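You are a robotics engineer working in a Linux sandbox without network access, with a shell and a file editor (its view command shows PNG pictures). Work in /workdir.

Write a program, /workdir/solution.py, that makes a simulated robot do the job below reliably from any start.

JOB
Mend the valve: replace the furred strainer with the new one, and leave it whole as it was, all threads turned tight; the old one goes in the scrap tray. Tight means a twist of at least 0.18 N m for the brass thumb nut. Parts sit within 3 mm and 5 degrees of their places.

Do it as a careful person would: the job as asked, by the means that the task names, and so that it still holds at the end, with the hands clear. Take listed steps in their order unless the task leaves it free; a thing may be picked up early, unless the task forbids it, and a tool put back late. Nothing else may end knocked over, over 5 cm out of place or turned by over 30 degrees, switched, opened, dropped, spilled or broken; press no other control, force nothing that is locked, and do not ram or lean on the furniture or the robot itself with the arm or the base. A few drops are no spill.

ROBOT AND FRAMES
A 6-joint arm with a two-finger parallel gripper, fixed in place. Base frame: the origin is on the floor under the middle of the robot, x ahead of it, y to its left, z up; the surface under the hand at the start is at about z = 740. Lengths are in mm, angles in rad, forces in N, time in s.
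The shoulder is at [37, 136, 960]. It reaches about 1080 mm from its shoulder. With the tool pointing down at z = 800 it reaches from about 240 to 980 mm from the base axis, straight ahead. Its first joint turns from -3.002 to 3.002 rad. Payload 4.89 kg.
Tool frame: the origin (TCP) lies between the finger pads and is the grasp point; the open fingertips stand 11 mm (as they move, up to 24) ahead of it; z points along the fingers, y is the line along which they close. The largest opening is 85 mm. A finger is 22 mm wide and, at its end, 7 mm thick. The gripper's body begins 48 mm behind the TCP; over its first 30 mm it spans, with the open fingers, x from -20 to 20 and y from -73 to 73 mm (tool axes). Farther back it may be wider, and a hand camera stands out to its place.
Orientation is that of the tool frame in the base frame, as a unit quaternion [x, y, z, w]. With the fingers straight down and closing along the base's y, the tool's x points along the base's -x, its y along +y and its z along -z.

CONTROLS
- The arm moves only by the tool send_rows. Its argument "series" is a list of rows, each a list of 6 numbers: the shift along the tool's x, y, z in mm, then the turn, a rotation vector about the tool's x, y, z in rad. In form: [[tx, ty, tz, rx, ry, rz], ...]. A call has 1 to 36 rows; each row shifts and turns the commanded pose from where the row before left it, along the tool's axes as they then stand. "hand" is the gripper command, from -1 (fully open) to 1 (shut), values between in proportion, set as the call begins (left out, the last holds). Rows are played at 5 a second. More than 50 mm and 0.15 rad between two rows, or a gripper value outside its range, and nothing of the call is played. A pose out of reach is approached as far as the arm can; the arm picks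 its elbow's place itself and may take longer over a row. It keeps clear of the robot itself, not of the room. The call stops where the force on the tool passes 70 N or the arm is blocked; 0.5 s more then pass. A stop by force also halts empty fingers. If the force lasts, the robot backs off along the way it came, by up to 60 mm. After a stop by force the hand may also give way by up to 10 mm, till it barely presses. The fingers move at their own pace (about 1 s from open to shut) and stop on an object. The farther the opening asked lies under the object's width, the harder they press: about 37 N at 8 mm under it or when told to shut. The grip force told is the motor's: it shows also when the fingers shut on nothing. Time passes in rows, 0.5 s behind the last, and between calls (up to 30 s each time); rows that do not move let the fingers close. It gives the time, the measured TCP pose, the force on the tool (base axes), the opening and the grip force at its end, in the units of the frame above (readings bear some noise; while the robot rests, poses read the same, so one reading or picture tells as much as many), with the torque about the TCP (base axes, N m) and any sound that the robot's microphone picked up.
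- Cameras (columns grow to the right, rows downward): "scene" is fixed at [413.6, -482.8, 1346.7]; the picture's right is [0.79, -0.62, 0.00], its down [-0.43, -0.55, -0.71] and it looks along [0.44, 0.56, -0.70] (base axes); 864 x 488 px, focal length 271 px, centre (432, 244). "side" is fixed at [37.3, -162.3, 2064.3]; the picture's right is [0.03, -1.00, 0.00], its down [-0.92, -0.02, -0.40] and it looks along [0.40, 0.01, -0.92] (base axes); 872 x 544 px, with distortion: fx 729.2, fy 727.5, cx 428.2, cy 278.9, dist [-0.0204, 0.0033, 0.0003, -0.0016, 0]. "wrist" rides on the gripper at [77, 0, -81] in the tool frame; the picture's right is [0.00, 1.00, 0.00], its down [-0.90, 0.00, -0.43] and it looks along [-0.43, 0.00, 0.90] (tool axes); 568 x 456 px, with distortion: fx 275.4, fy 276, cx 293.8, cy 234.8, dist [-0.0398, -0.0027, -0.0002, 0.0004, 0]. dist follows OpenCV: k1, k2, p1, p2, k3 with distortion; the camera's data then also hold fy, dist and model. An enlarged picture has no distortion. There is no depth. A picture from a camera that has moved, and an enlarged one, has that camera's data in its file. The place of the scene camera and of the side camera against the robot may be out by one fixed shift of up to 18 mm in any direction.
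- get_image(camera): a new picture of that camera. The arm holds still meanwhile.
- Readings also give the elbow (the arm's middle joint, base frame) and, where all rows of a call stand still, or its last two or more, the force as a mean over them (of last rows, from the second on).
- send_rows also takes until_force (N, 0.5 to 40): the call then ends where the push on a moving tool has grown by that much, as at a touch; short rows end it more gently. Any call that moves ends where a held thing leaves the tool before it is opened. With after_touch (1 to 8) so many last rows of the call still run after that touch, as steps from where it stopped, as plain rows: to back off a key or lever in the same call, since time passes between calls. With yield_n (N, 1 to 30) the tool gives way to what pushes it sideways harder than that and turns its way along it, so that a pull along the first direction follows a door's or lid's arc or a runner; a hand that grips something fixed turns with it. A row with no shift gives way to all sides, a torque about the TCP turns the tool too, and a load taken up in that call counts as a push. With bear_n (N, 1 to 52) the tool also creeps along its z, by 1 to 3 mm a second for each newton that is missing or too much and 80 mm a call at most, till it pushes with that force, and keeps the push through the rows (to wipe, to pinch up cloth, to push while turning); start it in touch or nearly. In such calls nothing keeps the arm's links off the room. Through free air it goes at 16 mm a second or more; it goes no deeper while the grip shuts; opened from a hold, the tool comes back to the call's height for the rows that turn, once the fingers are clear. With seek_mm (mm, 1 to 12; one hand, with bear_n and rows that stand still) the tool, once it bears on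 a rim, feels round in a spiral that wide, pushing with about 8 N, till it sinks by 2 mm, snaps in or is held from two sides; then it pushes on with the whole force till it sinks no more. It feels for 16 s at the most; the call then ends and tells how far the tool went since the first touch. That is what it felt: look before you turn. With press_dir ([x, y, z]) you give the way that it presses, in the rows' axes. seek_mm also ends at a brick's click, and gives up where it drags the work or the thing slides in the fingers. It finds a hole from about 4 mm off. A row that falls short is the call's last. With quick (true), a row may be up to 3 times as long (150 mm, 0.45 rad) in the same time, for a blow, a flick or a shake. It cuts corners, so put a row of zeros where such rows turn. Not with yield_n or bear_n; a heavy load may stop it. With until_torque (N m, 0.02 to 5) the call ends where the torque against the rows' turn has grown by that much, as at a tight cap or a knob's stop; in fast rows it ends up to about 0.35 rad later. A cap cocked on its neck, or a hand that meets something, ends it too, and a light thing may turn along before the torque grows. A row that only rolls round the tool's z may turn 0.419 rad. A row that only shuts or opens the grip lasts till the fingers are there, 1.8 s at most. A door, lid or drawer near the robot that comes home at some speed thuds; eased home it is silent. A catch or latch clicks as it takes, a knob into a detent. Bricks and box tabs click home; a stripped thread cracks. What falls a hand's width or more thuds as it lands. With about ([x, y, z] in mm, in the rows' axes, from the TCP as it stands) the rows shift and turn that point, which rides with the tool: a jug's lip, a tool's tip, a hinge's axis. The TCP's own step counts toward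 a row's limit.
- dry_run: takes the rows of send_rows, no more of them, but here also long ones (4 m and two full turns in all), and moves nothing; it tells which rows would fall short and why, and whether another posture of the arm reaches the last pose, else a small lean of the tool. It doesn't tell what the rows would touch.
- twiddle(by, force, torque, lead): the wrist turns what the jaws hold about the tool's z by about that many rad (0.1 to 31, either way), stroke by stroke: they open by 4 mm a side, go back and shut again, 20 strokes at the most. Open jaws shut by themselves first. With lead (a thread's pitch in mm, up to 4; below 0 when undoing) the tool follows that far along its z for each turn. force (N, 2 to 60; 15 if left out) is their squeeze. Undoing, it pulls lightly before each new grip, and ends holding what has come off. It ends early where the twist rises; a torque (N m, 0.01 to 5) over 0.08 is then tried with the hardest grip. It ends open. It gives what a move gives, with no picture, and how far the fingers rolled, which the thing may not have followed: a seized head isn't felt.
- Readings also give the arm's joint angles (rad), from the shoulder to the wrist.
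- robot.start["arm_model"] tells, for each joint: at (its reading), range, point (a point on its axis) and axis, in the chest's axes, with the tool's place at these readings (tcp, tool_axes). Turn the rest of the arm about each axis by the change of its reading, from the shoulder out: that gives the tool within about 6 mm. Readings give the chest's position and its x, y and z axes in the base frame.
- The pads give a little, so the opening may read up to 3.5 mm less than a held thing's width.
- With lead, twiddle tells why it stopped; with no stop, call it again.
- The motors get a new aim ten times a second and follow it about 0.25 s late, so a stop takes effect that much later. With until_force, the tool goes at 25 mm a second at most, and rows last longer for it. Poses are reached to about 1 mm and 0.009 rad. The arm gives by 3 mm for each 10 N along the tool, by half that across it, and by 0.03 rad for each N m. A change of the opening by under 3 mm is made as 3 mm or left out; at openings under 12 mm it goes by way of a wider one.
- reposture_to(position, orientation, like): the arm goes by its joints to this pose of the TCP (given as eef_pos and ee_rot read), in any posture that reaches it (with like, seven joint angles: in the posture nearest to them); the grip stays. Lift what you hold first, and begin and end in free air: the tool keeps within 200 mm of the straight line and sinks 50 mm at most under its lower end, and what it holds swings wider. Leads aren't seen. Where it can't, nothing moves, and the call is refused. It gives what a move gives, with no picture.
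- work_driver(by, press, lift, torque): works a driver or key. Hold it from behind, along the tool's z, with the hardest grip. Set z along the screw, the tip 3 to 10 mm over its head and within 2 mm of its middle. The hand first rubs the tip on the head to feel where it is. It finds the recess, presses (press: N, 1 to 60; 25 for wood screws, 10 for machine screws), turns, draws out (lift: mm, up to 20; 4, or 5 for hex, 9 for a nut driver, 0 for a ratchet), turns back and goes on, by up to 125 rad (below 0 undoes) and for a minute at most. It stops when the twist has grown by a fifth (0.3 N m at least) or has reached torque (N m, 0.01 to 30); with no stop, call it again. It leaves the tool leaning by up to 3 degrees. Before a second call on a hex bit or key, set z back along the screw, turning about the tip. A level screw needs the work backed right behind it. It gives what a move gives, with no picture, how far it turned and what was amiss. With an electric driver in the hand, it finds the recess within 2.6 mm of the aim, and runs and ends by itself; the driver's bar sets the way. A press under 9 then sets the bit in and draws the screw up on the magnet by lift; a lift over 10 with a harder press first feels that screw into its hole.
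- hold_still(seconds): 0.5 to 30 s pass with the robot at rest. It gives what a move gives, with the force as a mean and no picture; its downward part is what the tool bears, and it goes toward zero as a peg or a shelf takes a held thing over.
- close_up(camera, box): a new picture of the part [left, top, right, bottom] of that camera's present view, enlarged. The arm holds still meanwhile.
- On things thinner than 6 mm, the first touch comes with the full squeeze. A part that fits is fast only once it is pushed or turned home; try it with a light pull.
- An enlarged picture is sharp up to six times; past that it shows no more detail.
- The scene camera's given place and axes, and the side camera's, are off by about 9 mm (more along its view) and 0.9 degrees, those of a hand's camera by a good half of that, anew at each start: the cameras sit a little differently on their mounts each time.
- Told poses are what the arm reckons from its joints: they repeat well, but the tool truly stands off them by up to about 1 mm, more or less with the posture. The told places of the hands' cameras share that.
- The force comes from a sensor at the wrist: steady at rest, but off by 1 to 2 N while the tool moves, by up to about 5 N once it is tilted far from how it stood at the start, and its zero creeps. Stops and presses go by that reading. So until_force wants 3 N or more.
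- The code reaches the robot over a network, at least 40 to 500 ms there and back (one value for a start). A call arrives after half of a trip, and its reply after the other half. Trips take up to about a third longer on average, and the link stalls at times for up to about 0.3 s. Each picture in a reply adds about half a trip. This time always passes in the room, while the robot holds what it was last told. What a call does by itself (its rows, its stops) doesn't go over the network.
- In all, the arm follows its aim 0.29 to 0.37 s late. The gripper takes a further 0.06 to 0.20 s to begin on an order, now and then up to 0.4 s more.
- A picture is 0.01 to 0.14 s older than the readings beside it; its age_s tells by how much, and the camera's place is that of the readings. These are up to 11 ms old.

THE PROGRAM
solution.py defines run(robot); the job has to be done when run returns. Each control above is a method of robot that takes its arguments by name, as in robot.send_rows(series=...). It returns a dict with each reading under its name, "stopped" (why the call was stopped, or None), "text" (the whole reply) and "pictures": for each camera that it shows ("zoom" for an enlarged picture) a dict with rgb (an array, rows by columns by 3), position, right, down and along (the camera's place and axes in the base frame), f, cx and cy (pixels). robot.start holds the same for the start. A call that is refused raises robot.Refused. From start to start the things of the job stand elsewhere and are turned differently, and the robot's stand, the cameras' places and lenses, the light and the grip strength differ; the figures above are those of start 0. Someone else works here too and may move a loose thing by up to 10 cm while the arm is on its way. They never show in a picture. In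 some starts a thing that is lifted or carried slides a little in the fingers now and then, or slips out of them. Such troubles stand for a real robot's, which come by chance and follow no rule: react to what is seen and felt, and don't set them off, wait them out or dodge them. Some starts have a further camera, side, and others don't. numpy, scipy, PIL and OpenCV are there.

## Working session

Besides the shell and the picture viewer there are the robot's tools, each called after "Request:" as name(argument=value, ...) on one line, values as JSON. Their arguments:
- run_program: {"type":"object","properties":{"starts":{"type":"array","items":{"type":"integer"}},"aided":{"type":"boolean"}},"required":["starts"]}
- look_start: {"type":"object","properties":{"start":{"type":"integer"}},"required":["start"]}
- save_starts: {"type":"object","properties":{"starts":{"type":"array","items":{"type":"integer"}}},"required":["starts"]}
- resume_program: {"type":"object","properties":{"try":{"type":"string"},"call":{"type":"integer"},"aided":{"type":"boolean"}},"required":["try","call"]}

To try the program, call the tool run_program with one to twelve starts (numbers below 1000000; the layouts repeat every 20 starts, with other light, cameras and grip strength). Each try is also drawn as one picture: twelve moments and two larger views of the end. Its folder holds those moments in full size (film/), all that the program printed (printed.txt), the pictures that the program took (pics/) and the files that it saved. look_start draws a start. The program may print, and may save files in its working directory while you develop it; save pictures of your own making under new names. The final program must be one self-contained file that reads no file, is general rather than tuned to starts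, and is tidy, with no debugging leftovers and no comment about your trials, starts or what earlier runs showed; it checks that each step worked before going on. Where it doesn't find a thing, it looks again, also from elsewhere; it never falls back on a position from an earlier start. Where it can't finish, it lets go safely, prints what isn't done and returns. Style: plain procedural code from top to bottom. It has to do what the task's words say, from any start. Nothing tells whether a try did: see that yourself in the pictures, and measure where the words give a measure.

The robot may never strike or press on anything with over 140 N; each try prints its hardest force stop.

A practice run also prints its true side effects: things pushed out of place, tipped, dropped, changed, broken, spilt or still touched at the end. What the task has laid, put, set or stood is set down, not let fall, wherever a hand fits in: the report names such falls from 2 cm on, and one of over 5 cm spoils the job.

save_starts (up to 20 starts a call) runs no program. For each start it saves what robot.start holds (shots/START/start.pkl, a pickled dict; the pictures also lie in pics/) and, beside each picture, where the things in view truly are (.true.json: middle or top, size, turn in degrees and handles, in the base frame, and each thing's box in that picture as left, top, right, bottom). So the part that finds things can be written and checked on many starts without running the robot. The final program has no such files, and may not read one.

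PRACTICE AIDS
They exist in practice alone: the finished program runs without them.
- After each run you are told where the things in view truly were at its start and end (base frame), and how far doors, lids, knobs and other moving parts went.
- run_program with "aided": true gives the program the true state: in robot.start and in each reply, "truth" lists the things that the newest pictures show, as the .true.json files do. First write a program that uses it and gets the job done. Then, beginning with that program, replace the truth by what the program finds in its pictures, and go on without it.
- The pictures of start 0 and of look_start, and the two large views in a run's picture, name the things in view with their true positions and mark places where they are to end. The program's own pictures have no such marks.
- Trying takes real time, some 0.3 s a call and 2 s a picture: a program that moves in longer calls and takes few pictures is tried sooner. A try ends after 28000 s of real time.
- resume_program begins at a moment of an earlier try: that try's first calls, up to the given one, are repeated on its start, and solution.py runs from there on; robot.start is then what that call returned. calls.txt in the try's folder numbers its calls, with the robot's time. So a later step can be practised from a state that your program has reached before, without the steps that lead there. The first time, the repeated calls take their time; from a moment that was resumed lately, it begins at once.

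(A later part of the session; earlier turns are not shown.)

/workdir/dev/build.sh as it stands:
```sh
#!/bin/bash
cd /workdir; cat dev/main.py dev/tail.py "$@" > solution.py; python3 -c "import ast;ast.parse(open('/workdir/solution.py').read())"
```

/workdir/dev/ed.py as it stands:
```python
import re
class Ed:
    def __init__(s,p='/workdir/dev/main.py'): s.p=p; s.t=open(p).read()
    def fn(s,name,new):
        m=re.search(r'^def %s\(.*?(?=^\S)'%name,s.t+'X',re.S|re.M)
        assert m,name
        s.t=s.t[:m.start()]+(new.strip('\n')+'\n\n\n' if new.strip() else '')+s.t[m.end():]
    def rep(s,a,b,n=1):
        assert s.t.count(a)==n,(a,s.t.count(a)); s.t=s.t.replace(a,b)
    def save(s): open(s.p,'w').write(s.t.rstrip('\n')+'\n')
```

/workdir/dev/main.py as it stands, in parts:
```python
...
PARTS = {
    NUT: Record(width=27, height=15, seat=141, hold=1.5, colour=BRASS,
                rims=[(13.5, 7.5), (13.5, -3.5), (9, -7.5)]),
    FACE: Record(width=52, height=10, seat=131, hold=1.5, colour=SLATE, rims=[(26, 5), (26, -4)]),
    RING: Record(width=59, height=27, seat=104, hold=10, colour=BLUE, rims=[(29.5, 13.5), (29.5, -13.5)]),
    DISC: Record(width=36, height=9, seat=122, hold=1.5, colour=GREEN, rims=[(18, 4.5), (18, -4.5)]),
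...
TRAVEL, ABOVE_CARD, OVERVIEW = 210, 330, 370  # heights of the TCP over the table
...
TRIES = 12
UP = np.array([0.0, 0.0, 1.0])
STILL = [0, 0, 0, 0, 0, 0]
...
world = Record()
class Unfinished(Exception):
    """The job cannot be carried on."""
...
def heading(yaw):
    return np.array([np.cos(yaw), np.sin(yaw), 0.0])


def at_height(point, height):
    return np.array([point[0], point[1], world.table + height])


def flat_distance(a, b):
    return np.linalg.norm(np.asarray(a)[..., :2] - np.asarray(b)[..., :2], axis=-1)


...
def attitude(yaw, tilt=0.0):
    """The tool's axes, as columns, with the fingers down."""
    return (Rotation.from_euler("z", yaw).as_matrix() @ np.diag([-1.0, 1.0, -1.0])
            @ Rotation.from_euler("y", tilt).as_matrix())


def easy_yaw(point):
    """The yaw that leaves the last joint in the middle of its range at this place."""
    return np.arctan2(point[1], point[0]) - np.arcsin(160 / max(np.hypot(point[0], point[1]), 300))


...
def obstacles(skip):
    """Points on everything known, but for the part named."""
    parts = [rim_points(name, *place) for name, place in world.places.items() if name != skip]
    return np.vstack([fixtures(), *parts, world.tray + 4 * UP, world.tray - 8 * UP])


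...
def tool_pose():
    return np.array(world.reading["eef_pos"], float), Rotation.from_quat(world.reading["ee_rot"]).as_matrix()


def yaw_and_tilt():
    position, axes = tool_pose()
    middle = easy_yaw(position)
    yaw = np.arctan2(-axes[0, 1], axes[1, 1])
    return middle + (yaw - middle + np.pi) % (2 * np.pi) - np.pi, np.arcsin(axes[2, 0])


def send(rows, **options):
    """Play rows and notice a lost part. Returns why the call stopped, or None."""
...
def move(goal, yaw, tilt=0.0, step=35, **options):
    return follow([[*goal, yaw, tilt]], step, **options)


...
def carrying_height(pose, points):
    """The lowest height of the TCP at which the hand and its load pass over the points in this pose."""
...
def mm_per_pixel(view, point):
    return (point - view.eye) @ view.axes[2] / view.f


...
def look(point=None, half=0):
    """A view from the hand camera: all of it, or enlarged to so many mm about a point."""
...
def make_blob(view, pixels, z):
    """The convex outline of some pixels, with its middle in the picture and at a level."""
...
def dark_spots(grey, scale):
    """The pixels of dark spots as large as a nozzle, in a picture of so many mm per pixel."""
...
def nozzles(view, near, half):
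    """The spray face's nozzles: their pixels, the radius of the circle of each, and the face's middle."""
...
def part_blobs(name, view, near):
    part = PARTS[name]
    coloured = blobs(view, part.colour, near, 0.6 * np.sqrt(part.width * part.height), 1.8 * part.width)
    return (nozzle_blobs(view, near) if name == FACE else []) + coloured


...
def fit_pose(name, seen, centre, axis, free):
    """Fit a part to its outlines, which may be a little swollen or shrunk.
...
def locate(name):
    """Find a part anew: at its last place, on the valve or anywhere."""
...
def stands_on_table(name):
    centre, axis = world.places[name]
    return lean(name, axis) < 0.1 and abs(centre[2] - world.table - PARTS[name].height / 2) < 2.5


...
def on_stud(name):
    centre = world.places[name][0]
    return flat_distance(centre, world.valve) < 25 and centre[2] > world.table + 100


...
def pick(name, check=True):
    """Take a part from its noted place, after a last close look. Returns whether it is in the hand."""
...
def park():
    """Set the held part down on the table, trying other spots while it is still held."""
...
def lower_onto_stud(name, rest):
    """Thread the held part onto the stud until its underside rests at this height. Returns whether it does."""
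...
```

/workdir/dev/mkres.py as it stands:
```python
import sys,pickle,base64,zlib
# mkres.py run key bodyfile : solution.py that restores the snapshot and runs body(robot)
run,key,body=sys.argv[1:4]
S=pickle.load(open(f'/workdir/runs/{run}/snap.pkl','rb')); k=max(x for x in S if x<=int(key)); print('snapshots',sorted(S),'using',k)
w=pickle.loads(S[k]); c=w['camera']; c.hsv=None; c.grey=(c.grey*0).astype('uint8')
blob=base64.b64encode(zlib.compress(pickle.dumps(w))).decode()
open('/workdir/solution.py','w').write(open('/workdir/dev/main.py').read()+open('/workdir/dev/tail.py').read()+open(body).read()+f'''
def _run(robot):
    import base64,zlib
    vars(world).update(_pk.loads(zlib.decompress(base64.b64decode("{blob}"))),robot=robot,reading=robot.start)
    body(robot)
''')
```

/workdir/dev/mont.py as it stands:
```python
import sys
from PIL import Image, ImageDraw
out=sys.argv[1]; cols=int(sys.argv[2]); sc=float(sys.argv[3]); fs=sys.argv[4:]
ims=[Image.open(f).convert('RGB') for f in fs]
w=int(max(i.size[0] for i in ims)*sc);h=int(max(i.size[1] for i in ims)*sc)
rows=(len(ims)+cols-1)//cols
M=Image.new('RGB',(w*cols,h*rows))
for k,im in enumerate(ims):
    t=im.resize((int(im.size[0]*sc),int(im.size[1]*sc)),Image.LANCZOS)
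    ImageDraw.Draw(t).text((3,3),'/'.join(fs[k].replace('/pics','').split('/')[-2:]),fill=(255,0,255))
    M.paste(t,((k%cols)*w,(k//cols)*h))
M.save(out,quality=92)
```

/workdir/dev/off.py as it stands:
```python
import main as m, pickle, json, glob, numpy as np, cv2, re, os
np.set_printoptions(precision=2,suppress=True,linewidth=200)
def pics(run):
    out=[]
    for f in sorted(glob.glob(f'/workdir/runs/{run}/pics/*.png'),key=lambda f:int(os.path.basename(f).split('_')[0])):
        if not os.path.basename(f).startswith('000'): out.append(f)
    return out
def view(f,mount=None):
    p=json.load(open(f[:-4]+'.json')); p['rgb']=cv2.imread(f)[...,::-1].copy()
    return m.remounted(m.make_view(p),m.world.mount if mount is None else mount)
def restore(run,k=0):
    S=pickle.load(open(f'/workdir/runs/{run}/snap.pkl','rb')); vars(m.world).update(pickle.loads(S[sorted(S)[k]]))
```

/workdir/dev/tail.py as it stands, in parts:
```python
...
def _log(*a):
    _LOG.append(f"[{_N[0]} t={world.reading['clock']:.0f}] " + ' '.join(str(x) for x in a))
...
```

```bash
cd /workdir; awk -F'[][ ]' '$2>=166 && $2<=220' runs/026_start125/log.txt | sed 's/cpu=.*//' | cut -c1-170; grep -E 'find_card' runs/026_start125/log.txt; ls runs/026_start125/pics/*.png | xargs -n1 basename | sed -n 30,52p | tr '\n' ' '; sed -n 168,200p runs/026_start125/calls.txt | tr '\n' ';'
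```

```text
[168 t=300]    !! send_rows {'hand': -1} None thud [632.5, -9.2, 930.6] [-0.1, -0.9, 0.5] 85.2
[168 t=302]    !! STRESS spray face 33 192 0 truth [632.0, -9.0, 914.0] tilt 0
[168 t=302] carry False [632.5, -9.2, 930.6] -0.0 
[168 t=302] set_down False [632.5  -9.2 930.6] 
[174 t=313] fit_part    spray face [653.37  16.6  787.21] [0. 0. 1.] 18.75 
[174 t=313] measure spray face False [632.5   -9.3  749.44] truth [632.0, -9.0, 914.0] tilt 0 
[178 t=320] fit_part    spray face [656.69  16.28 805.96] [0. 0. 1.] 42.6 
[178 t=320] measure spray face False [659.4   10.55 875.44] truth [632.0, -9.0, 914.0] tilt 0 
[181 t=326] part_candidates spray face [[616.0, -25.0, 744.0], [617.0, 46.0, 744.0], [479.0, -30.0, 744.0]] 
[185 t=333] measure spray face False [616.47 -25.19 744.44] truth [632.0, -9.0, 914.0] tilt 0 
[189 t=342] fit_part    spray face [655.58  15.38 792.04] [0. 0. 1.] 14.49 
[189 t=342] measure spray face False [617.04  46.49 744.44] truth [632.0, -9.0, 914.0] tilt 0 
[193 t=352] fit_part    spray face [480.1  -29.37 746.31] [-0.02  0.12  0.99] 0.4 
[193 t=352] measure spray face True [479.26 -29.78 744.44] truth [632.0, -9.0, 914.0] tilt 0 
[194 t=352] plan_grip spray face -1.2 -0.2 
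[198 t=364] fit_pose    hover spray face [-0.06  1.51  0.  ] 1.32 truth [632.0, -9.0, 914.0] tilt 0 
[198 t=364] pick spray face False None 64.5 0.0 truth [632.0, -9.0, 914.0] tilt 0 
[204 t=377] fit_part    spray face [480.11 -29.05 745.97] [-0.01  0.13  0.99] 0.3 
[204 t=377] measure spray face True [480.1  -29.37 746.31] truth [632.0, -9.0, 914.0] tilt 0 
[205 t=377] plan_grip spray face -1.2 -0.2 
[212 t=396] pick spray face True [ 1.01 -0.   17.38] 50.7 33.5 truth [480.0, -30.0, 745.0] tilt 180 
[215 t=401] carry True [482.7, -117.8, 775.6] -0.81 
[216 t=404] feel_down 764.1 [0.3, 0.0, 1.4] 
[218 t=407] set_down True [ 482.2 -115.3  796.2] 
[218 t=407] take_off spray face 
[218 t=407] plan_grip bumper ring 0.0 0.0 
[34 t=58] find_card 1092 [898.43 356.7  739.44] [ 964.03 -121.17 1009.44] cpu=0.6
211_zoom.png 214_zoom.png 217_wrist.png 219_zoom.png 221_zoom.png 224_zoom.png 226_zoom.png 228_zoom.png 230_zoom.png 236_zoom.png 240_zoom.png 242_zoom.png 291_wrist.png 308_zoom.png 311_zoom.png 313_zoom.png 315_zoom.png 318_wrist.png 320_wrist.png 325_zoom.png 339_zoom.png 341_zoom.png 344_wrist.png 168 302.1 s send_rows;169 303.2 s send_rows;170 304.5 s send_rows;171 307.4 s send_rows;172 307.7 s close_up;173 312.8 s send_rows;174 313.1 s close_up;175 315.9 s send_rows;176 316.2 s close_up;177 320.5 s send_rows;178 320.8 s close_up;179 323.7 s send_rows;180 326.0 s send_rows;181 326.3 s get_image;182 328.8 s send_rows;183 329.1 s close_up;184 333.3 s send_rows;185 333.6 s close_up;186 337.5 s send_rows;187 337.8 s close_up;188 342.0 s send_rows;189 342.2 s close_up;190 347.4 s send_rows;191 347.6 s close_up;192 351.9 s send_rows;193 352.2 s close_up;194 353.2 s dry_run;195 354.8 s send_rows;196 362.1 s send_rows;197 364.2 s send_rows;198 364.5 s close_up;199 366.1 s send_rows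;200 368.2 s send_rows;
```

```bash
cd /workdir/dev; python3 - <<'E'
from ed import Ed
e=Ed()
e.fn('nozzle_blobs','''
def nozzle_blobs(view, near):
    """Outlines of crowds of dark spots like that of the spray face's nozzles."""
    scale = max(mm_per_pixel(view, near), 0.05)
    spots = dark_spots(view.grey, scale)
    count, crowd = connected_components(flat_distance(spots[:, None], spots) * scale < 10)
    found = [make_blob(view, spots[crowd == index], near[2], of_nozzles=True)
             for index in range(count) if np.sum(crowd == index) >= 24]
    return [blob for blob in found if 20 < blob.size < 90]
''')
e.rep("def make_blob(view, pixels, z):","def make_blob(view, pixels, z, of_nozzles=False):")
e.rep("point=point, of_nozzles=False,","point=point, of_nozzles=of_nozzles,")
e.rep('''        fits = [fit_pose(name, [blob], centre, axis, 2) for blob in part_blobs(name, look(centre, 55), centre)[:1]]
        if not fits or fits[0].error > 1.0 or flat_distance(fits[0].place[0], centre) > 4:
            return False
        world.places[name] = centre, axis = fits[0].place
''','''        fits = [fit_pose(name, [blob], centre, axis, 2) for blob in part_blobs(name, look(centre, 55), centre)[:2]]
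        best = min(fits, key=lambda fit: fit.error, default=None)
        if best is None or best.error > 1.0 or flat_distance(best.place[0], centre) > 4:
            return False
        world.places[name] = centre, axis = best.place
''')
e.fn('take_off','''
def take_off(name):
    """Bring a part from the valve to stand on the table."""
    for attempt in range(TRIES):
        if not ((world.held or pick(name, check=attempt % 3 < 2)) and park() and stands_on_table(name)):
            locate(name)
        if stands_on_table(name):
            return
    raise Unfinished(f"the {name} could not be taken off")
''')
e.save()
E
python3 - <<'E'
from off import *
restore('024_start110',0)
import time
for f in pics('024_start110'):
    if 'wrist' in f:
        v=view(f); t=time.time(); near=m.at_height(m.world.valve,5)
        print(len(m.dark_spots(v.grey,m.mm_per_pixel(v,near))),len(m.nozzle_blobs(v,near)),round(time.time()-t,2))
v.grey[:]=1; print(m.nozzle_blobs(v,near))
E
cat > stress.py <<'E'

_follow = follow; _S = Record(n=0, rng=None)
def follow(poses, step, **o):
    if _S.rng is None: _S.rng = np.random.default_rng(int(abs(world.robot.start['eef_pos'][0]) * 1000 + world.robot.start['pictures']['wrist']['rgb'].sum()) + SEED)
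    g = _S.rng
    if world.held and step == 18 and len(poses) > 3 and _S.n < 5 and g.random() < P_DROP:
        _S.n += 1
        name = world.held.name; w = PARTS[name].width / 2
        kind = g.choice(KINDS)
        a = heading(g.uniform(0, 7))
        others = [p[0] for n, p in world.places.items() if n != name and not on_stud(n)]
        if kind == 'part' and not others: kind = 'tray'
        if kind == 'tray': spot = world.tray.mean(0) + a * g.uniform(0, 60 + w)
        elif kind == 'valve': spot = world.valve + a * (w + g.uniform(36, 55))
        elif kind == 'stud': spot = world.valve + a * g.uniform(0, 14)
        elif kind == 'part': spot = others[g.integers(len(others))] + a * g.uniform(10, 30 + w)
        else:
            foot = world.card[world.card[:, 2] < world.table + 5]; f = foot[flat_distance(foot, world.valve).argmin()]
            spot = f + (world.valve - f) / flat_distance(world.valve, f) * (w + g.uniform(0, 25))
        yaw = easy_yaw(spot) + (1.57 if kind == 'card' else 0); tilt = g.uniform(-0.5, 0.5) * (kind in ('tray', 'part')) * (g.random() < 0.5)
        if spot[0] ** 2 + spot[1] ** 2 < 460 ** 2: tilt = abs(tilt)
        goal = spot - attitude(yaw, tilt) @ world.held.centre
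        goal[2] = carrying_height(np.r_[goal, yaw, tilt], obstacles(name))
        n = _S.n; _S.n = 99; ok = _carry(goal, yaw, tilt); _S.n = n
        if not world.held: return False
        world.held = None; world.places[name] = (at_height(tool_pose()[0], 10), UP)
        send([STILL] * 5, hand=float(max(-1, 1 - 2 * (2 * w + 20) / 85)))
        _log('   !! STRESS', kind, name, np.round(spot[:2]), round(goal[2] - world.table), round(tilt, 2))
        return False
    return _follow(poses, step, **o)
_carry = carry
SEED = 1; P_DROP = 0.35; KINDS = ['tray', 'valve', 'valve', 'stud', 'part', 'card']
E
./build.sh dev/stress.py
```

```text
0 0 0.0
1 0 0.0
3 0 0.0
1 0 0.0
4 0 0.0
2 0 0.0
0 0 0.0
1 0 0.0
[]
```

Request:
run_program(starts=[127,128,129,130,131,132,133,134], aided=true)

```text
start 127: the program ran to its end; ended at 270 s after 180 calls; force stops 0; side effects: none; picture: runs/027_start127/film.png
truly, at the start (base frame, mm): new strainer middle [524.0, 68.0, 749.0], turned -110.0 degrees; blue bumper ring middle [509.0, -40.0, 858.0], turned -90.0 degrees; spray face middle [509.0, -40.0, 876.0], turned -90.0 degrees; brass thumb nut middle [509.0, -40.0, 889.0], turned -90.0 degrees; scrap tray top [505.0, -242.0, 744.0], turned -105.0 degrees; scrap tray middle [505.0, -242.0, 752.0], turned -105.0 degrees
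truly, at the end (base frame, mm): new strainer middle [524.0, 68.0, 749.0], turned -110.0 degrees; blue bumper ring middle [509.0, -40.0, 858.0], turned -90.0 degrees; spray face middle [509.0, -40.0, 876.0], turned -90.0 degrees; brass thumb nut middle [453.0, 216.0, 753.0], turned -38.0 degrees; scrap tray top [505.0, -242.0, 744.0], turned -105.0 degrees; leaflet middle [832.0, 0.0, 873.0], turned -79.0 degrees; scrap tray middle [505.0, -242.0, 752.0], turned -105.0 degrees
Stopped: the thumb nut was not found. Not done: take off the thumb nut, take off the spray face, take off the bumper ring, take off the flow disc, scrap the furred strainer, put on the new strainer, put on the flow disc, put on the bumper ring, put on the spray face, tighten the thumb nut.

start 128: the program ran to its end; ended at 1051 s after 576 calls; force stops 0; side effects: none; picture: runs/027_start128/film.png
truly, at the start (base frame, mm): new strainer middle [692.0, 236.0, 749.0], turned 90.0 degrees; blue bumper ring middle [659.0, 110.0, 858.0], turned -90.0 degrees; spray face middle [659.0, 110.0, 876.0], turned -90.0 degrees; brass thumb nut middle [659.0, 110.0, 889.0], turned -90.0 degrees; scrap tray top [789.0, -116.0, 744.0], turned -90.0 degrees; blue wash jet middle [654.0, -505.0, 757.0], turned -90.0 degrees; orange wash jet middle [654.0, -555.0, 757.0], turned -90.0 degrees; blue wash jet middle [704.0, -505.0, 757.0], turned -90.0 degrees
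truly, at the end (base frame, mm): new strainer middle [660.0, 110.0, 853.0], turned -121.0 degrees; blue bumper ring middle [659.0, 110.0, 858.0], turned -94.0 degrees; spray face middle [659.0, 110.0, 876.0], turned -110.0 degrees; brass thumb nut middle [659.0, 110.0, 889.0], turned -177.0 degrees; furred strainer middle [790.0, -117.0, 753.0], turned -66.0 degrees; scrap tray top [789.0, -116.0, 744.0], turned -90.0 degrees; leaflet middle [929.0, 218.0, 873.0], turned -83.0 degrees; scrap tray middle [789.0, -116.0, 752.0], turned -90.0 degrees
The valve is mended and its nut is tight; the furred strainer is in the scrap tray.

start 129: the program ran to its end; ended at 837 s after 451 calls; force stops 0; side effects: none; picture: runs/027_start129/film.png
truly, at the start (base frame, mm): new strainer middle [720.0, 183.0, 749.0], turned 12.0 degrees; blue bumper ring middle [709.0, 60.0, 858.0], turned -90.0 degrees; spray face middle [709.0, 60.0, 876.0], turned -90.0 degrees; brass thumb nut middle [709.0, 60.0, 889.0], turned -90.0 degrees; scrap tray top [741.0, -207.0, 744.0], turned -79.0 degrees; leaflet middle [920.0, 103.0, 873.0], turned -85.0 degrees
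truly, at the end (base frame, mm): new strainer middle [710.0, 61.0, 853.0], turned 53.0 degrees; blue bumper ring middle [710.0, 60.0, 858.0], turned -77.0 degrees; spray face middle [709.0, 61.0, 876.0], turned -168.0 degrees; brass thumb nut middle [709.0, 60.0, 889.0], turned -53.0 degrees; furred strainer middle [743.0, -208.0, 753.0], turned -109.0 degrees; scrap tray top [741.0, -207.0, 744.0], turned -79.0 degrees; leaflet middle [920.0, 103.0, 873.0], turned -85.0 degrees; scrap tray middle [741.0, -207.0, 752.0], turned -79.0 degrees
The valve is mended and its nut is tight; the furred strainer is in the scrap tray.

start 130: the program ran to its end; ended at 1120 s after 570 calls; force stops 0; side effects: none; picture: runs/027_start130/film.png
truly, at the start (base frame, mm): new strainer middle [699.0, -24.0, 749.0], turned 47.0 degrees; blue bumper ring middle [559.0, 10.0, 858.0], turned -90.0 degrees; spray face middle [559.0, 10.0, 876.0], turned -90.0 degrees; brass thumb nut middle [559.0, 10.0, 889.0], turned -90.0 degrees; scrap tray top [639.0, -162.0, 744.0], turned -80.0 degrees
truly, at the end (base frame, mm): new strainer middle [559.0, 10.0, 853.0], turned 48.0 degrees; blue bumper ring middle [560.0, 9.0, 858.0], turned -127.0 degrees; spray face middle [559.0, 11.0, 876.0], turned -68.0 degrees; brass thumb nut middle [559.0, 10.0, 889.0], turned -176.0 degrees; furred strainer middle [640.0, -165.0, 753.0], turned -81.0 degrees; scrap tray top [639.0, -162.0, 744.0], turned -80.0 degrees; scrap tray middle [639.0, -162.0, 752.0], turned -80.0 degrees; leaflet middle [887.0, -67.0, 873.0], turned -102.0 degrees
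The valve is mended and its nut is tight; the furred strainer is in the scrap tray.

start 131: the program ran to its end; ended at 723 s after 400 calls; force stops 0; side effects: valve nut is still touched; picture: runs/027_start131/film.png
truly, at the start (base frame, mm): new strainer middle [554.0, 261.0, 749.0], turned 134.0 degrees; blue bumper ring middle [609.0, 60.0, 858.0], turned -90.0 degrees; spray face middle [609.0, 60.0, 876.0], turned -90.0 degrees; brass thumb nut middle [609.0, 60.0, 889.0], turned -90.0 degrees; scrap tray top [668.0, -115.0, 744.0], turned -97.0 degrees; scrap tray middle [668.0, -115.0, 752.0], turned -97.0 degrees
truly, at the end (base frame, mm): new strainer middle [609.0, 60.0, 853.0], turned 141.0 degrees; blue bumper ring middle [610.0, 60.0, 858.0], turned -73.0 degrees; spray face middle [609.0, 60.0, 876.0], turned -114.0 degrees; brass thumb nut middle [33.0, -93.0, 147.0], turned -164.0 degrees; furred strainer middle [669.0, -117.0, 753.0], turned -99.0 degrees; scrap tray top [668.0, -115.0, 744.0], turned -97.0 degrees; scrap tray middle [668.0, -115.0, 752.0], turned -97.0 degrees
Stopped: the thumb nut was not found. Not done: tighten the thumb nut.

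start 132: the program ran to its end; ended at 1169 s after 591 calls; force stops 0; side effects: none; picture: runs/027_start132/film.png
truly, at the start (base frame, mm): new strainer middle [699.0, 250.0, 749.0], turned -18.0 degrees; blue bumper ring middle [609.0, 60.0, 858.0], turned -90.0 degrees; spray face middle [609.0, 60.0, 876.0], turned -90.0 degrees; brass thumb nut middle [609.0, 60.0, 889.0], turned -90.0 degrees; scrap tray top [499.0, -135.0, 744.0], turned -120.0 degrees
truly, at the end (base frame, mm): new strainer middle [609.0, 60.0, 853.0], turned -18.0 degrees; blue bumper ring middle [609.0, 60.0, 858.0], turned -31.0 degrees; spray face middle [609.0, 60.0, 876.0], turned -72.0 degrees; brass thumb nut middle [609.0, 60.0, 889.0], turned -54.0 degrees; furred strainer middle [498.0, -138.0, 753.0], turned -93.0 degrees; scrap tray top [498.0, -135.0, 744.0], turned -120.0 degrees; leaflet middle [885.0, 147.0, 873.0], turned -101.0 degrees; scrap tray middle [498.0, -135.0, 752.0], turned -120.0 degrees
The valve is mended and its nut is tight; the furred strainer is in the scrap tray.

start 133: the program ran to its end; ended at 1044 s after 599 calls; force stops 0; side effects: none; picture: runs/027_start133/film.png
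truly, at the start (base frame, mm): new strainer middle [510.0, -155.0, 749.0], turned -54.0 degrees; blue bumper ring middle [559.0, -40.0, 858.0], turned -90.0 degrees; spray face middle [559.0, -40.0, 876.0], turned -90.0 degrees; brass thumb nut middle [559.0, -40.0, 889.0], turned -90.0 degrees; scrap tray top [579.0, -269.0, 744.0], turned -95.0 degrees; leaflet middle [793.0, -31.0, 873.0], turned -88.0 degrees
truly, at the end (base frame, mm): new strainer middle [559.0, -40.0, 853.0], turned -55.0 degrees; blue bumper ring middle [559.0, -39.0, 858.0], turned -122.0 degrees; spray face middle [559.0, -40.0, 876.0], turned -70.0 degrees; brass thumb nut middle [559.0, -40.0, 889.0], turned -26.0 degrees; furred strainer middle [580.0, -277.0, 753.0], turned -102.0 degrees; scrap tray top [568.0, -283.0, 744.0], turned -94.0 degrees; leaflet middle [793.0, -31.0, 873.0], turned -88.0 degrees; scrap tray middle [568.0, -283.0, 752.0], turned -94.0 degrees
The valve is mended and its nut is tight; the furred strainer is in the scrap tray.

start 134: the program ran to its end; ended at 997 s after 523 calls; force stops 0; side effects: none; picture: runs/027_start134/film.png
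truly, at the start (base frame, mm): new strainer middle [697.0, 123.0, 749.0], turned -34.0 degrees; blue bumper ring middle [659.0, 10.0, 858.0], turned -90.0 degrees; spray face middle [659.0, 10.0, 876.0], turned -90.0 degrees; brass thumb nut middle [659.0, 10.0, 889.0], turned -90.0 degrees; scrap tray top [733.0, -158.0, 744.0], turned -68.0 degrees
truly, at the end (base frame, mm): new strainer middle [659.0, 10.0, 853.0], turned -5.0 degrees; blue bumper ring middle [658.0, 9.0, 858.0], turned -78.0 degrees; spray face middle [658.0, 10.0, 876.0], turned -73.0 degrees; brass thumb nut middle [659.0, 10.0, 889.0], turned -56.0 degrees; furred strainer middle [736.0, -160.0, 753.0], turned -98.0 degrees; scrap tray top [733.0, -158.0, 744.0], turned -68.0 degrees; scrap tray middle [733.0, -158.0, 752.0], turned -68.0 degrees; leaflet middle [992.0, 23.0, 873.0], turned -97.0 degrees
The valve is mended and its nut is tight; the furred strainer is in the scrap tray.
```

```bash
cd /workdir; cat > dev/sum.sh <<'E'
#!/bin/bash
for d in /workdir/runs/$1_*; do echo "== $(basename $d) $(grep tighten_nut $d/log.txt | awk '{printf "%.2f ", $4}')"; grep -E '!!|SEEK|False' $d/log.txt | grep -v -E "turn_nut|nut_is_free|carry False|set_down False|lower_onto_stud.*False.*None|'hand'.*None thud" | sed -e 's/send_rows {} stopped in//; s/the held thing left the tool; the commanded pose is now the measured one/DROP/; s/cpu=.*//; s/\.0\([],]\)/\1/g' | awk '/measure/{k=$0; sub(/.*truth/,"",k); if(k==last){n++; next}; last=k} {if(n)print "      +" n " more"; n=0; print} END{if(n)print "      +" n " more"}' | cut -c1-150; done
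E
dev/sum.sh 027
```

```text
== 027_start127 
[117 t=197]    !!  row 12: DROP thud [515.8, -131.3, 870] [-0.3, -0.1, -0.3] 17.2
[166 t=260] measure thumb nut False [360.33  93.17 791.17] truth [453, 216, 753] tilt 90 
      +1 more
== 027_start128 0.30 
[118 t=206]    !! STRESS card thumb nut [806. 129.] 82 -0.0
[242 t=437]    !! STRESS valve furred strainer [613.  62.] 138 -0.0
[297 t=532]    !! STRESS card new strainer [819. 131.] 101 0.0
[377 t=683]    !! STRESS valve bumper ring [728. 104.] 146 0.0
[421 t=763]    !! STRESS valve bumper ring [609. 171.] 139 0.0
== 027_start129 0.30 
[143 t=246]    !!  row 19: DROP None [570.2, -80.5, 797.4] [-0.1, 0.4, 0] 47.2
[209 t=369]    !! STRESS card new strainer [785.  65.] 144 0.0
[220 t=391] pick new strainer False None 52.4 0.0 truth [788, 35, 749] tilt 0 
[303 t=557]    !! STRESS card spray face [795.  66.] 144 0.0
[322 t=600]    !! STRESS stud spray face [705.  56.] 192 0.0
== 027_start130 0.32 
[175 t=339]    !! STRESS part furred strainer [538. 198.] 60 -0.0
[198 t=383]    !! STRESS tray furred strainer [ 696. -156.] 72 -0.3
[266 t=509] pick flow disc False None 48.4 0.0 truth [370, 35, 744] tilt 0 
[309 t=594]    !! STRESS tray bumper ring [ 648. -143.] 74 -0.37
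[336 t=649]    !! STRESS part bumper ring [542. 144.] 78 -0.0
[360 t=694]    !! STRESS tray bumper ring [ 666. -199.] 67 0.05
[420 t=811]    !!  row 6: DROP None [535.8, 144.1, 847.7] [0.4, -0.1, -0.2] 16.8
== 027_start131 
[116 t=200]    !!  row 6: DROP thud [546.8, 93.5, 912.1] [-0.4, 0.3, 0.3] 16.6
[138 t=242]    !! STRESS tray spray face [ 696. -123.] 62 -0.2
[152 t=265] pick spray face False None 64.1 0.1 truth [668, -120, 749] tilt 0 
[192 t=338]    !! STRESS stud bumper ring [609.  58.] 194 -0.0
[292 t=533]    !! STRESS stud flow disc [607.  60.] 189 0.0
[371 t=679]    !! STRESS stud thumb nut [609.  59.] 194 -0.0
[377 t=689] measure thumb nut False [612.3   58.7  749.94] truth [33, -93, 147] tilt 0 
      +2 more
== 027_start132 0.28 
[146 t=290]    !! STRESS card bumper ring [733.  41.] 86 0.0
[180 t=354]    !! STRESS valve furred strainer [630.  -2.] 138 0.0
[255 t=507]    !! STRESS part flow disc [577. 273.] 61 -0.32
[315 t=627]    !! STRESS valve bumper ring [537.  61.] 140 -0.0
[321 t=638] measure bumper ring False [537.4   60.5  749.94] truth [396, -153, 770] tilt 90 
      +1 more
[366 t=713] pick bumper ring False None 71.0 0.1 truth [469, 28, 768] tilt 90 
[405 t=788]    !! STRESS tray bumper ring [ 564. -157.] 66 -0.0
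[460 t=899] pick spray face False None 64.0 0.0 truth [619, 218, 745] tilt 0 
== 027_start133 0.28 
[146 t=247]    !! STRESS tray bumper ring [ 559. -246.] 67 -0.07
[152 t=256] measure bumper ring False [ 557.9  -245.7   749.54] truth [559, -247, 758] tilt 0 
      +2 more
[204 t=358]    !! STRESS valve flow disc [574. -97.] 141 -0.0
[229 t=404]    !! STRESS tray furred strainer [ 585. -268.] 65 0.4
[370 t=646]    !! STRESS tray spray face [ 541. -303.] 66 -0.33
[387 t=678] pick spray face False None 64.4 0.1 truth [545, -301, 749] tilt 0 
[404 t=701] pick spray face False None 64.4 0.1 truth [545, -301, 749] tilt 0 
[420 t=725] pick spray face False None 64.4 0.0 truth [545, -301, 749] tilt 0 
[440 t=755]    !!  row 10: DROP None [552, -296.6, 917.7] [2.6, 0.4, -2.2] 42.3
[446 t=767] measure spray face False [ 552.   -296.6   749.54] truth [582, -250, 763] tilt 36 
== 027_start134 0.29 
[132 t=238]    !! STRESS part spray face [675. 162.] 59 0.01
[180 t=327]    !! STRESS part furred strainer [542. 134.] 67 0.03
[231 t=424]    !! STRESS tray new strainer [727. -82.] 64 -0.0
[257 t=474]    !! send_rows {'bear_n': 12, 'seek_mm': 4} stopped in row 10: it sank and bears again, or is held from two sides; the commanded pose is 
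[257 t=474]    SEEK stopped in row 10: it sank and bears again, or is held from two sides; the commanded pose is now the measured one [658.4, 13.4, 87
[278 t=524]    !! STRESS valve flow disc [681. -40.] 158 0.0
[318 t=601]    !! STRESS stud flow disc [665.   6.] 189 -0.0
[324 t=610] measure flow disc False [665.8    4.5  750.24] truth [852, -231, 744] tilt 0 
      +1 more
```

```bash
cd /workdir; awk -F'[][ ]' '$2>=117' runs/027_start127/log.txt | sed 's/cpu=.*//' | cut -c1-170; python3 dev/mont.py v/a.jpg 4 0.7 $(ls runs/027_start127/pics/*.png | tail -16)
```

```text
[117 t=197]    !! send_rows {} stopped in row 12: the held thing left the tool; the commanded pose is now the measured one thud [515.8, -131.3, 870.0] [-0.3, -0.1, -0.3] 
[117 t=200] carry False [515.8, -131.3, 870.0] 1.02 
[117 t=200] carry False [515.8, -131.3, 870.0] 1.02 
[117 t=200] set_down False [ 515.8 -131.3  870. ] 
[123 t=210] fit_part    thumb nut [431.64 -85.17 747.06] [ 0.  0. -1.] 0.23 
[127 t=217] fit_part    thumb nut [432.   -85.03 746.56] [ 0.  0. -1.] 0.22 
[127 t=217] fit_part    thumb nut [423.76 -26.32 877.86] [0. 0. 1.] 5.15 
[127 t=217] measure thumb nut True [431.64 -85.17 747.06] truth [431.0, -85.0, 747.0] tilt 180 
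[127 t=217] measure thumb nut True [ 515.8  -131.3   749.84] truth [431.0, -85.0, 747.0] tilt 180 
[131 t=217] plan_grip thumb nut -2.0 0.8 
[135 t=229] fit_pose    hover thumb nut [0.17 0.82 0.  ] 0.24 truth [431.0, -85.0, 747.0] tilt 180 
[139 t=235] pick thumb nut True [-6.65 -0.   20.9 ] 26.4 32.7 truth [432.0, -86.0, 748.0] tilt 180 
[154 t=248] carry True [442.0, 201.3, 777.0] 0.83 
[155 t=251] feel_down 764.9 [-1.5, -1.7, -2.6] 
[157 t=254] set_down True [432.2 188.  781.6] 
[162 t=258] fit_part    thumb nut [360.33  93.17 791.17] [0. 0. 1.] 0.03 
[166 t=260] measure thumb nut False [360.33  93.17 791.17] truth [453.0, 216.0, 753.0] tilt 90 
[166 t=260] measure thumb nut False [453.48 216.57 753.34] truth [453.0, 216.0, 753.0] tilt 90 
[168 t=261] part_candidates thumb nut [] 
[170 t=263] part_candidates thumb nut [] 
[172 t=264] part_candidates thumb nut [] 
[174 t=265] part_candidates thumb nut [] 
[176 t=266] part_candidates thumb nut [] 
[178 t=268] part_candidates thumb nut [] 
```

View /workdir/v/a.jpg

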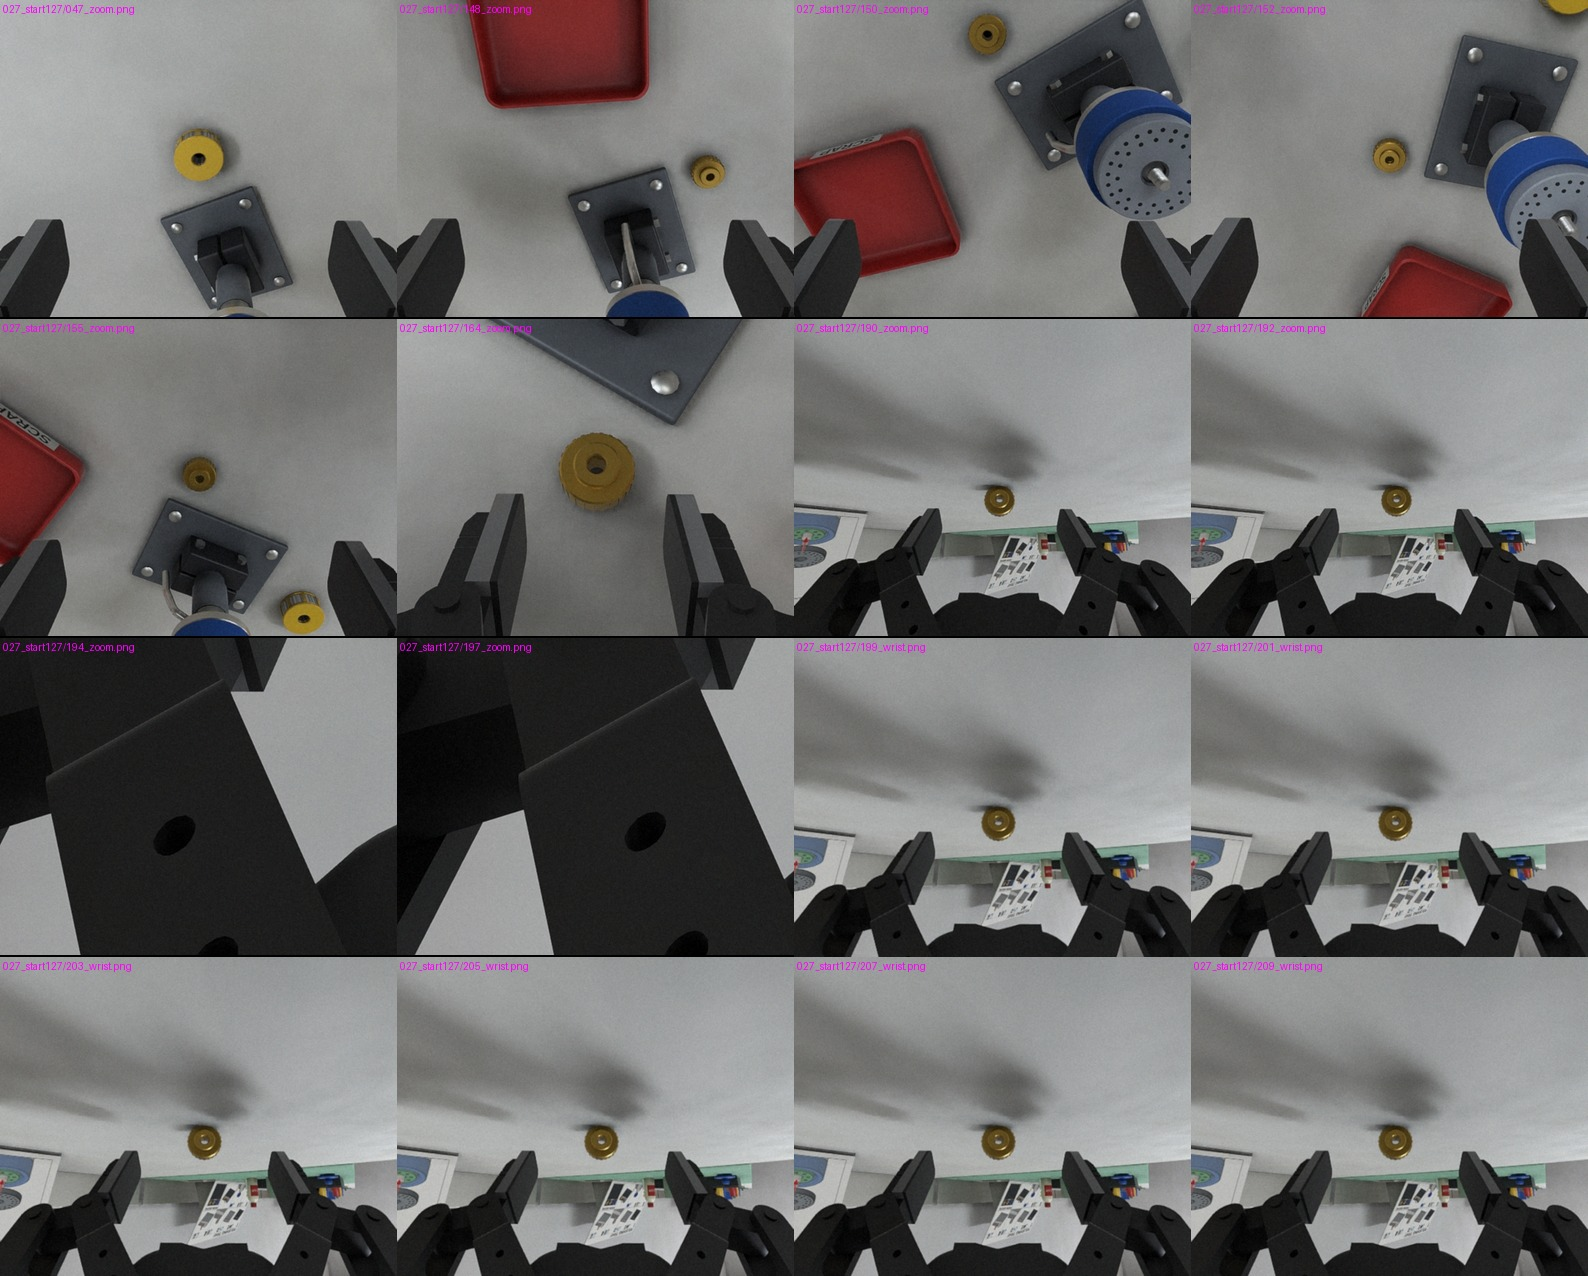

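```bash
cd /workdir/dev; cat > b3.py <<'E'
def body(robot):
    print(world.reading['eef_pos'], yaw_and_tilt(), easy_yaw(tool_pose()[0]), world.reading['joint angles'])
    move(at_height(tool_pose()[0], TRAVEL), *yaw_and_tilt(), step=30); print(world.reading['text'][:400])
    print(move(at_height(tool_pose()[0], TRAVEL), yaw_and_tilt()[0], step=10, until_force=12)); print(world.reading['text'][:400])
E
python3 mkres.py 027_start127 158 b3.py
```

```text
snapshots [38] using 38
```

Request:
resume_program(try="027_start127", call=158, aided=true)

```text
start 127: the program ran to its end; ended at 264 s after 2 calls; force stops 0; side effects: none; picture: runs/028_start127/film.png
truly, at the start (base frame, mm): new strainer middle [524.0, 68.0, 749.0], turned -110.0 degrees; blue bumper ring middle [509.0, -40.0, 858.0], turned -90.0 degrees; spray face middle [509.0, -40.0, 876.0], turned -90.0 degrees; brass thumb nut middle [509.0, -40.0, 889.0], turned -90.0 degrees; scrap tray top [505.0, -242.0, 744.0], turned -105.0 degrees; scrap tray middle [505.0, -242.0, 752.0], turned -105.0 degrees
truly, at the end (base frame, mm): new strainer middle [524.0, 68.0, 749.0], turned -110.0 degrees; blue bumper ring middle [509.0, -40.0, 858.0], turned -90.0 degrees; spray face middle [509.0, -40.0, 876.0], turned -90.0 degrees; brass thumb nut middle [453.0, 216.0, 753.0], turned -38.0 degrees; scrap tray top [505.0, -242.0, 744.0], turned -105.0 degrees
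[432.2, 188.0, 781.6] (np.float64(0.9233082199344453), np.float64(-0.7691507980657053)) 0.06393951884869453 [-0.312, 0.635, 0.0, 2.782, 3.725, 0.853, -1.119]
clock: 256.5
eef_pos: [432.2, 188.0, 781.6]
ee_rot: [-0.413, 0.83, 0.167, 0.336]
ft_force: [-0.9, -1.6, -3.3]
wrist_torque: [0.45, -0.31, 0.01]
opening: 84.7
finger_force: 0.1
joint angles: [-0.312, 0.635, 0.0, 2.782, 3.725, 0.853, -1.119]
elbow: [302.1, -71.1, 1301.9]
out of reach, approached as far as the arm can: row 1 (row 1: the arm would meet the robot's body; short by 28.0 mm and 0.0 rad)
j
True
clock: 264.2
eef_pos: [431.3, 188.2, 950.3]
ee_rot: [-0.444, 0.896, 0.002, 0.002]
ft_force: [0.4, 0.1, -0.1]
wrist_torque: [0.0, 0.06, -0.01]
opening: 84.7
finger_force: 0.0
joint angles: [0.14, -0.117, 0.0, 2.194, 2.079, 1.567, -0.78]
elbow: [10.0, -0.1, 1382.0]
joints allow a turn about the tool's z of: [3.84, -2.269]
chest position: [-0.1, -0.1, 960.0]
chest axes: [[1.0, 0.0, 0.0], [0.0, 1.0, 0
```

```bash
cd /workdir; awk -F'[][ ]' '($2>=146 && $2<=185) || ($2>=370 && $2<=470)' runs/027_start133/log.txt | sed 's/cpu=.*//' | grep -v carry | cut -c1-150;  awk -F'[][ ]' '($2>=231 && $2<=260)' runs/027_start134/log.txt | sed 's/cpu=.*//' | grep -v -E 'carry|seek_mm' | cut -c1-250
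```

```text
[146 t=247]    !! STRESS tray bumper ring [ 559. -246.] 67 -0.07
[146 t=247] set_down False [ 557.9 -245.7  806.6] 
[152 t=256] fit_part    bumper ring [ 558.79 -245.67  758.85] [0. 0. 1.] 0.9 
[152 t=256] measure bumper ring False [ 557.9  -245.7   749.54] truth [559.0, -247.0, 758.0] tilt 0 
[155 t=265] part_candidates bumper ring [[560.0, -250.0, 753.0]] 
[159 t=272] fit_part    bumper ring [ 558.75 -245.61  759.08] [0. 0. 1.] 1.01 
[159 t=272] measure bumper ring False [ 559.63 -250.4   753.04] truth [559.0, -247.0, 758.0] tilt 0 
[162 t=280] part_candidates bumper ring [[559.0, -257.0, 753.0]] 
[166 t=290] fit_part    bumper ring [ 559.17 -245.68  758.51] [0. 0. 1.] 0.94 
[166 t=290] measure bumper ring False [ 559.17 -256.89  753.04] truth [559.0, -247.0, 758.0] tilt 0 
[169 t=298] part_candidates bumper ring [[561.0, -247.0, 753.0]] 
[173 t=306] fit_part    bumper ring [ 558.99 -245.83  758.29] [0. 0. 1.] 0.74 
[173 t=306] measure bumper ring True [ 561.32 -246.77  753.04] truth [559.0, -247.0, 758.0] tilt 0 
[176 t=313] tray_outline [ 580.52 -269.53  759.54] None 
[177 t=313] plan_grip bumper ring -0.2 -0.2 
[181 t=318] fit_pose    hover bumper ring [-0.14  0.28  0.  ] 0.38 truth [559.0, -247.0, 758.0] tilt 0 
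[185 t=324] pick bumper ring True [ 5.32 -0.   19.12] 58.9 31.7 truth [561.0, -246.0, 758.0] tilt 0 
[370 t=646]    !! STRESS tray spray face [ 541. -303.] 66 -0.33
[370 t=646] lower_onto_stud spray face False [ 536.6 -299.   805.8] None truth [543.0, -298.0, 749.0] tilt 0 
[376 t=659] fit_part    spray face [ 543.76 -296.87  747.59] [0. 0. 1.] 0.1 
[376 t=659] fit_part    spray face [ 543.63 -295.8   749.42] [0. 0. 1.] 0.85 
[376 t=659] fit_part    spray face [ 543.86 -297.52  748.7 ] [0. 0. 1.] 0.71 
[376 t=659] fit_part    spray face [ 543.57 -296.69  750.21] [0. 0. 1.] 1.62 
[376 t=659] measure spray face True [ 536.6  -299.    749.54] truth [543.0, -298.0, 749.0] tilt 0 
[379 t=667] tray_outline [ 575.94 -274.19  759.54] None 
[380 t=667] plan_grip spray face 1.3 0.2 
[384 t=674] fit_pose    hover spray face [0.34 0.07 0.  ] 0.34 truth [543.0, -298.0, 749.0] tilt 0 
[384 t=674] fit_pose    hover spray face [0.7  0.45 0.  ] 0.42 truth [543.0, -298.0, 749.0] tilt 0 
[387 t=678] pick spray face False None 64.4 0.1 truth [545.0, -301.0, 749.0] tilt 0 
[393 t=687] fit_part    spray face [ 545.15 -300.56  747.81] [0. 0. 1.] 0.23 
[393 t=687] fit_part    spray face [ 545.38 -301.16  748.92] [0. 0. 1.] 0.87 
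[393 t=687] fit_part    spray face [ 545.14 -300.32  748.18] [0. 0. 1.] 0.88 
[393 t=687] fit_part    spray face [ 545.46 -300.33  750.54] [0. 0. 1.] 1.87 
[393 t=687] measure spray face True [ 544.1  -296.8   747.59] truth [545.0, -301.0, 749.0] tilt 0 
[396 t=692] tray_outline [ 577.11 -277.47  759.54] None 
[397 t=692] plan_grip spray face 0.0 0.0 
[401 t=697] fit_pose    hover spray face [ 0.52 -0.29  0.  ] 0.33 truth [545.0, -301.0, 749.0] tilt 0 
[401 t=697] fit_pose    hover spray face [ 1.38 -0.92  0.  ] 1.11 truth [545.0, -301.0, 749.0] tilt 0 
[404 t=701] pick spray face False None 64.4 0.1 truth [545.0, -301.0, 749.0] tilt 0 
[410 t=709] fit_part    spray face [ 545.19 -300.6   747.55] [0. 0. 1.] 0.21 
[410 t=709] fit_part    spray face [ 545.22 -300.41  747.8 ] [0. 0. 1.] 0.87 
[410 t=709] fit_part    spray face [ 545.52 -301.09  748.26] [0. 0. 1.] 0.83 
[410 t=709] fit_part    spray face [ 545.52 -300.42  750.3 ] [0. 0. 1.] 1.78 
[410 t=709] measure spray face True [ 545.66 -300.85  747.81] truth [545.0, -301.0, 749.0] tilt 0 
[413 t=716] tray_outline [ 577.03 -277.22  759.54] None 
[414 t=716] plan_grip spray face 0.0 0.0 
[420 t=725] pick spray face False None 64.4 0.0 truth [545.0, -301.0, 749.0] tilt 0 
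[426 t=734] fit_part    spray face [ 545.6  -300.62  747.06] [0. 0. 1.] 0.19 
[426 t=734] fit_part    spray face [ 545.56 -300.34  747.5 ] [0. 0. 1.] 0.88 
[426 t=734] fit_part    spray face [ 546.02 -301.16  747.95] [0. 0. 1.] 0.85 
[426 t=734] fit_part    spray face [ 545.81 -300.45  749.9 ] [0. 0. 1.] 1.81 
[426 t=734] measure spray face True [ 545.19 -300.6   747.55] truth [545.0, -301.0, 749.0] tilt 0 
[429 t=741] tray_outline [ 577.16 -277.3   759.54] None 
[430 t=741] plan_grip spray face 1.4 0.8 
[434 t=748] fit_pose    hover spray face [-0.77 -0.29  0.  ] 0.18 truth [545.0, -301.0, 749.0] tilt 0 
[434 t=748] fit_pose    hover spray face [-0.98 -0.24  0.  ] 0.18 truth [545.0, -301.0, 749.0] tilt 0 
[438 t=755] pick spray face True [-8.12  0.   20.05] 48.8 21.8 truth [536.0, -307.0, 749.0] tilt 0 
[440 t=755]    !! send_rows {} stopped in row 10: the held thing left the tool; the commanded pose is now the measured one None [552.0, -296.6, 917.7]
[440 t=757] set_down False [ 552.  -296.6  917.7] 
[446 t=767] fit_part    spray face [ 581.01 -251.35  764.99] [-0.04  0.65  0.76] 1.69 
[446 t=767] fit_part    spray face [ 582.26 -249.1   764.25] [0.02 0.66 0.75] 2.39 
[446 t=767] measure spray face False [ 552.   -296.6   749.54] truth [582.0, -250.0, 763.0] tilt 36 
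[449 t=772] part_candidates spray face [[591.0, -263.0, 745.0], [192.0, -79.0, 745.0]] 
[453 t=782] fit_part    spray face [ 582.45 -250.06  761.73] [0.06 0.62 0.78] 0.88 
[453 t=782] fit_part    spray face [ 581.77 -248.98  762.03] [-0.04  0.62  0.78] 1.76 
[453 t=782] measure spray face True [ 590.84 -263.1   744.54] truth [582.0, -250.0, 763.0] tilt 36 
[456 t=789] tray_outline [ 568.53 -283.99  759.54] None 
[457 t=789] plan_grip spray face -1.0 0.0 
[461 t=795] fit_pose    hover spray face [-0.23 -0.09  0.  ] 0.76 truth [582.0, -250.0, 763.0] tilt 36 
[461 t=795] fit_pose    hover spray face [-0.25 -0.15  0.  ] 0.56 truth [582.0, -250.0, 763.0] tilt 36 
[465 t=801] pick spray face True [-9.46 -0.   18.53] 51.3 37.2 truth [582.0, -250.0, 763.0] tilt 36 
[469 t=809] feel_down 765.0 [1.0, -1.4, 0.8] 
[231 t=424]    !! STRESS tray new strainer [727. -82.] 64 -0.0
[231 t=424] lower_onto_stud new strainer False [727.5 -82.4 803.5] None truth [710.0, -41.0, 754.0] tilt 166 
[237 t=433] fit_part    new strainer [710.72 -40.63 753.19] [ 0.28 -0.03  0.96] 0.25 
[241 t=443] fit_part    new strainer [710.35 -40.99 753.15] [0. 0. 1.] 0.45 
[241 t=443] measure new strainer True [710.72 -40.63 753.19] truth [710.0, -41.0, 754.0] tilt 166 
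[241 t=443] measure new strainer True [727.5  -82.5  750.24] truth [710.0, -41.0, 754.0] tilt 166 
[244 t=448] tray_outline [ 735.67 -159.96  760.24] None 
[245 t=448] plan_grip new strainer 2.6 0.0 
[249 t=458] fit_pose    hover new strainer [-0.02  1.93  0.  ] 0.82 truth [710.0, -41.0, 754.0] tilt 166 
[253 t=465] pick new strainer True [-0.92  0.   20.05] 40.7 37.6 truth [711.0, -41.0, 754.0] tilt 168 
[256 t=474] feel_down 899.0 [0.5, 3.7, -0.4] 
[257 t=474]    SEEK stopped in row 10: it sank and bears again, or is held from two sides; the commanded pose is now the measured one [658.4, 13.4, 873.2] ['the tool went since the first touch: [-1.0, 1.7, -25.4]', 'stopped in row 10: it sank and bea
[257 t=483] lower_onto_stud new strainer True [658.4  13.4 873.2] -0.1 truth [659.0, 10.0, 853.0] tilt 180 
[259 t=486] put_on new strainer 
```

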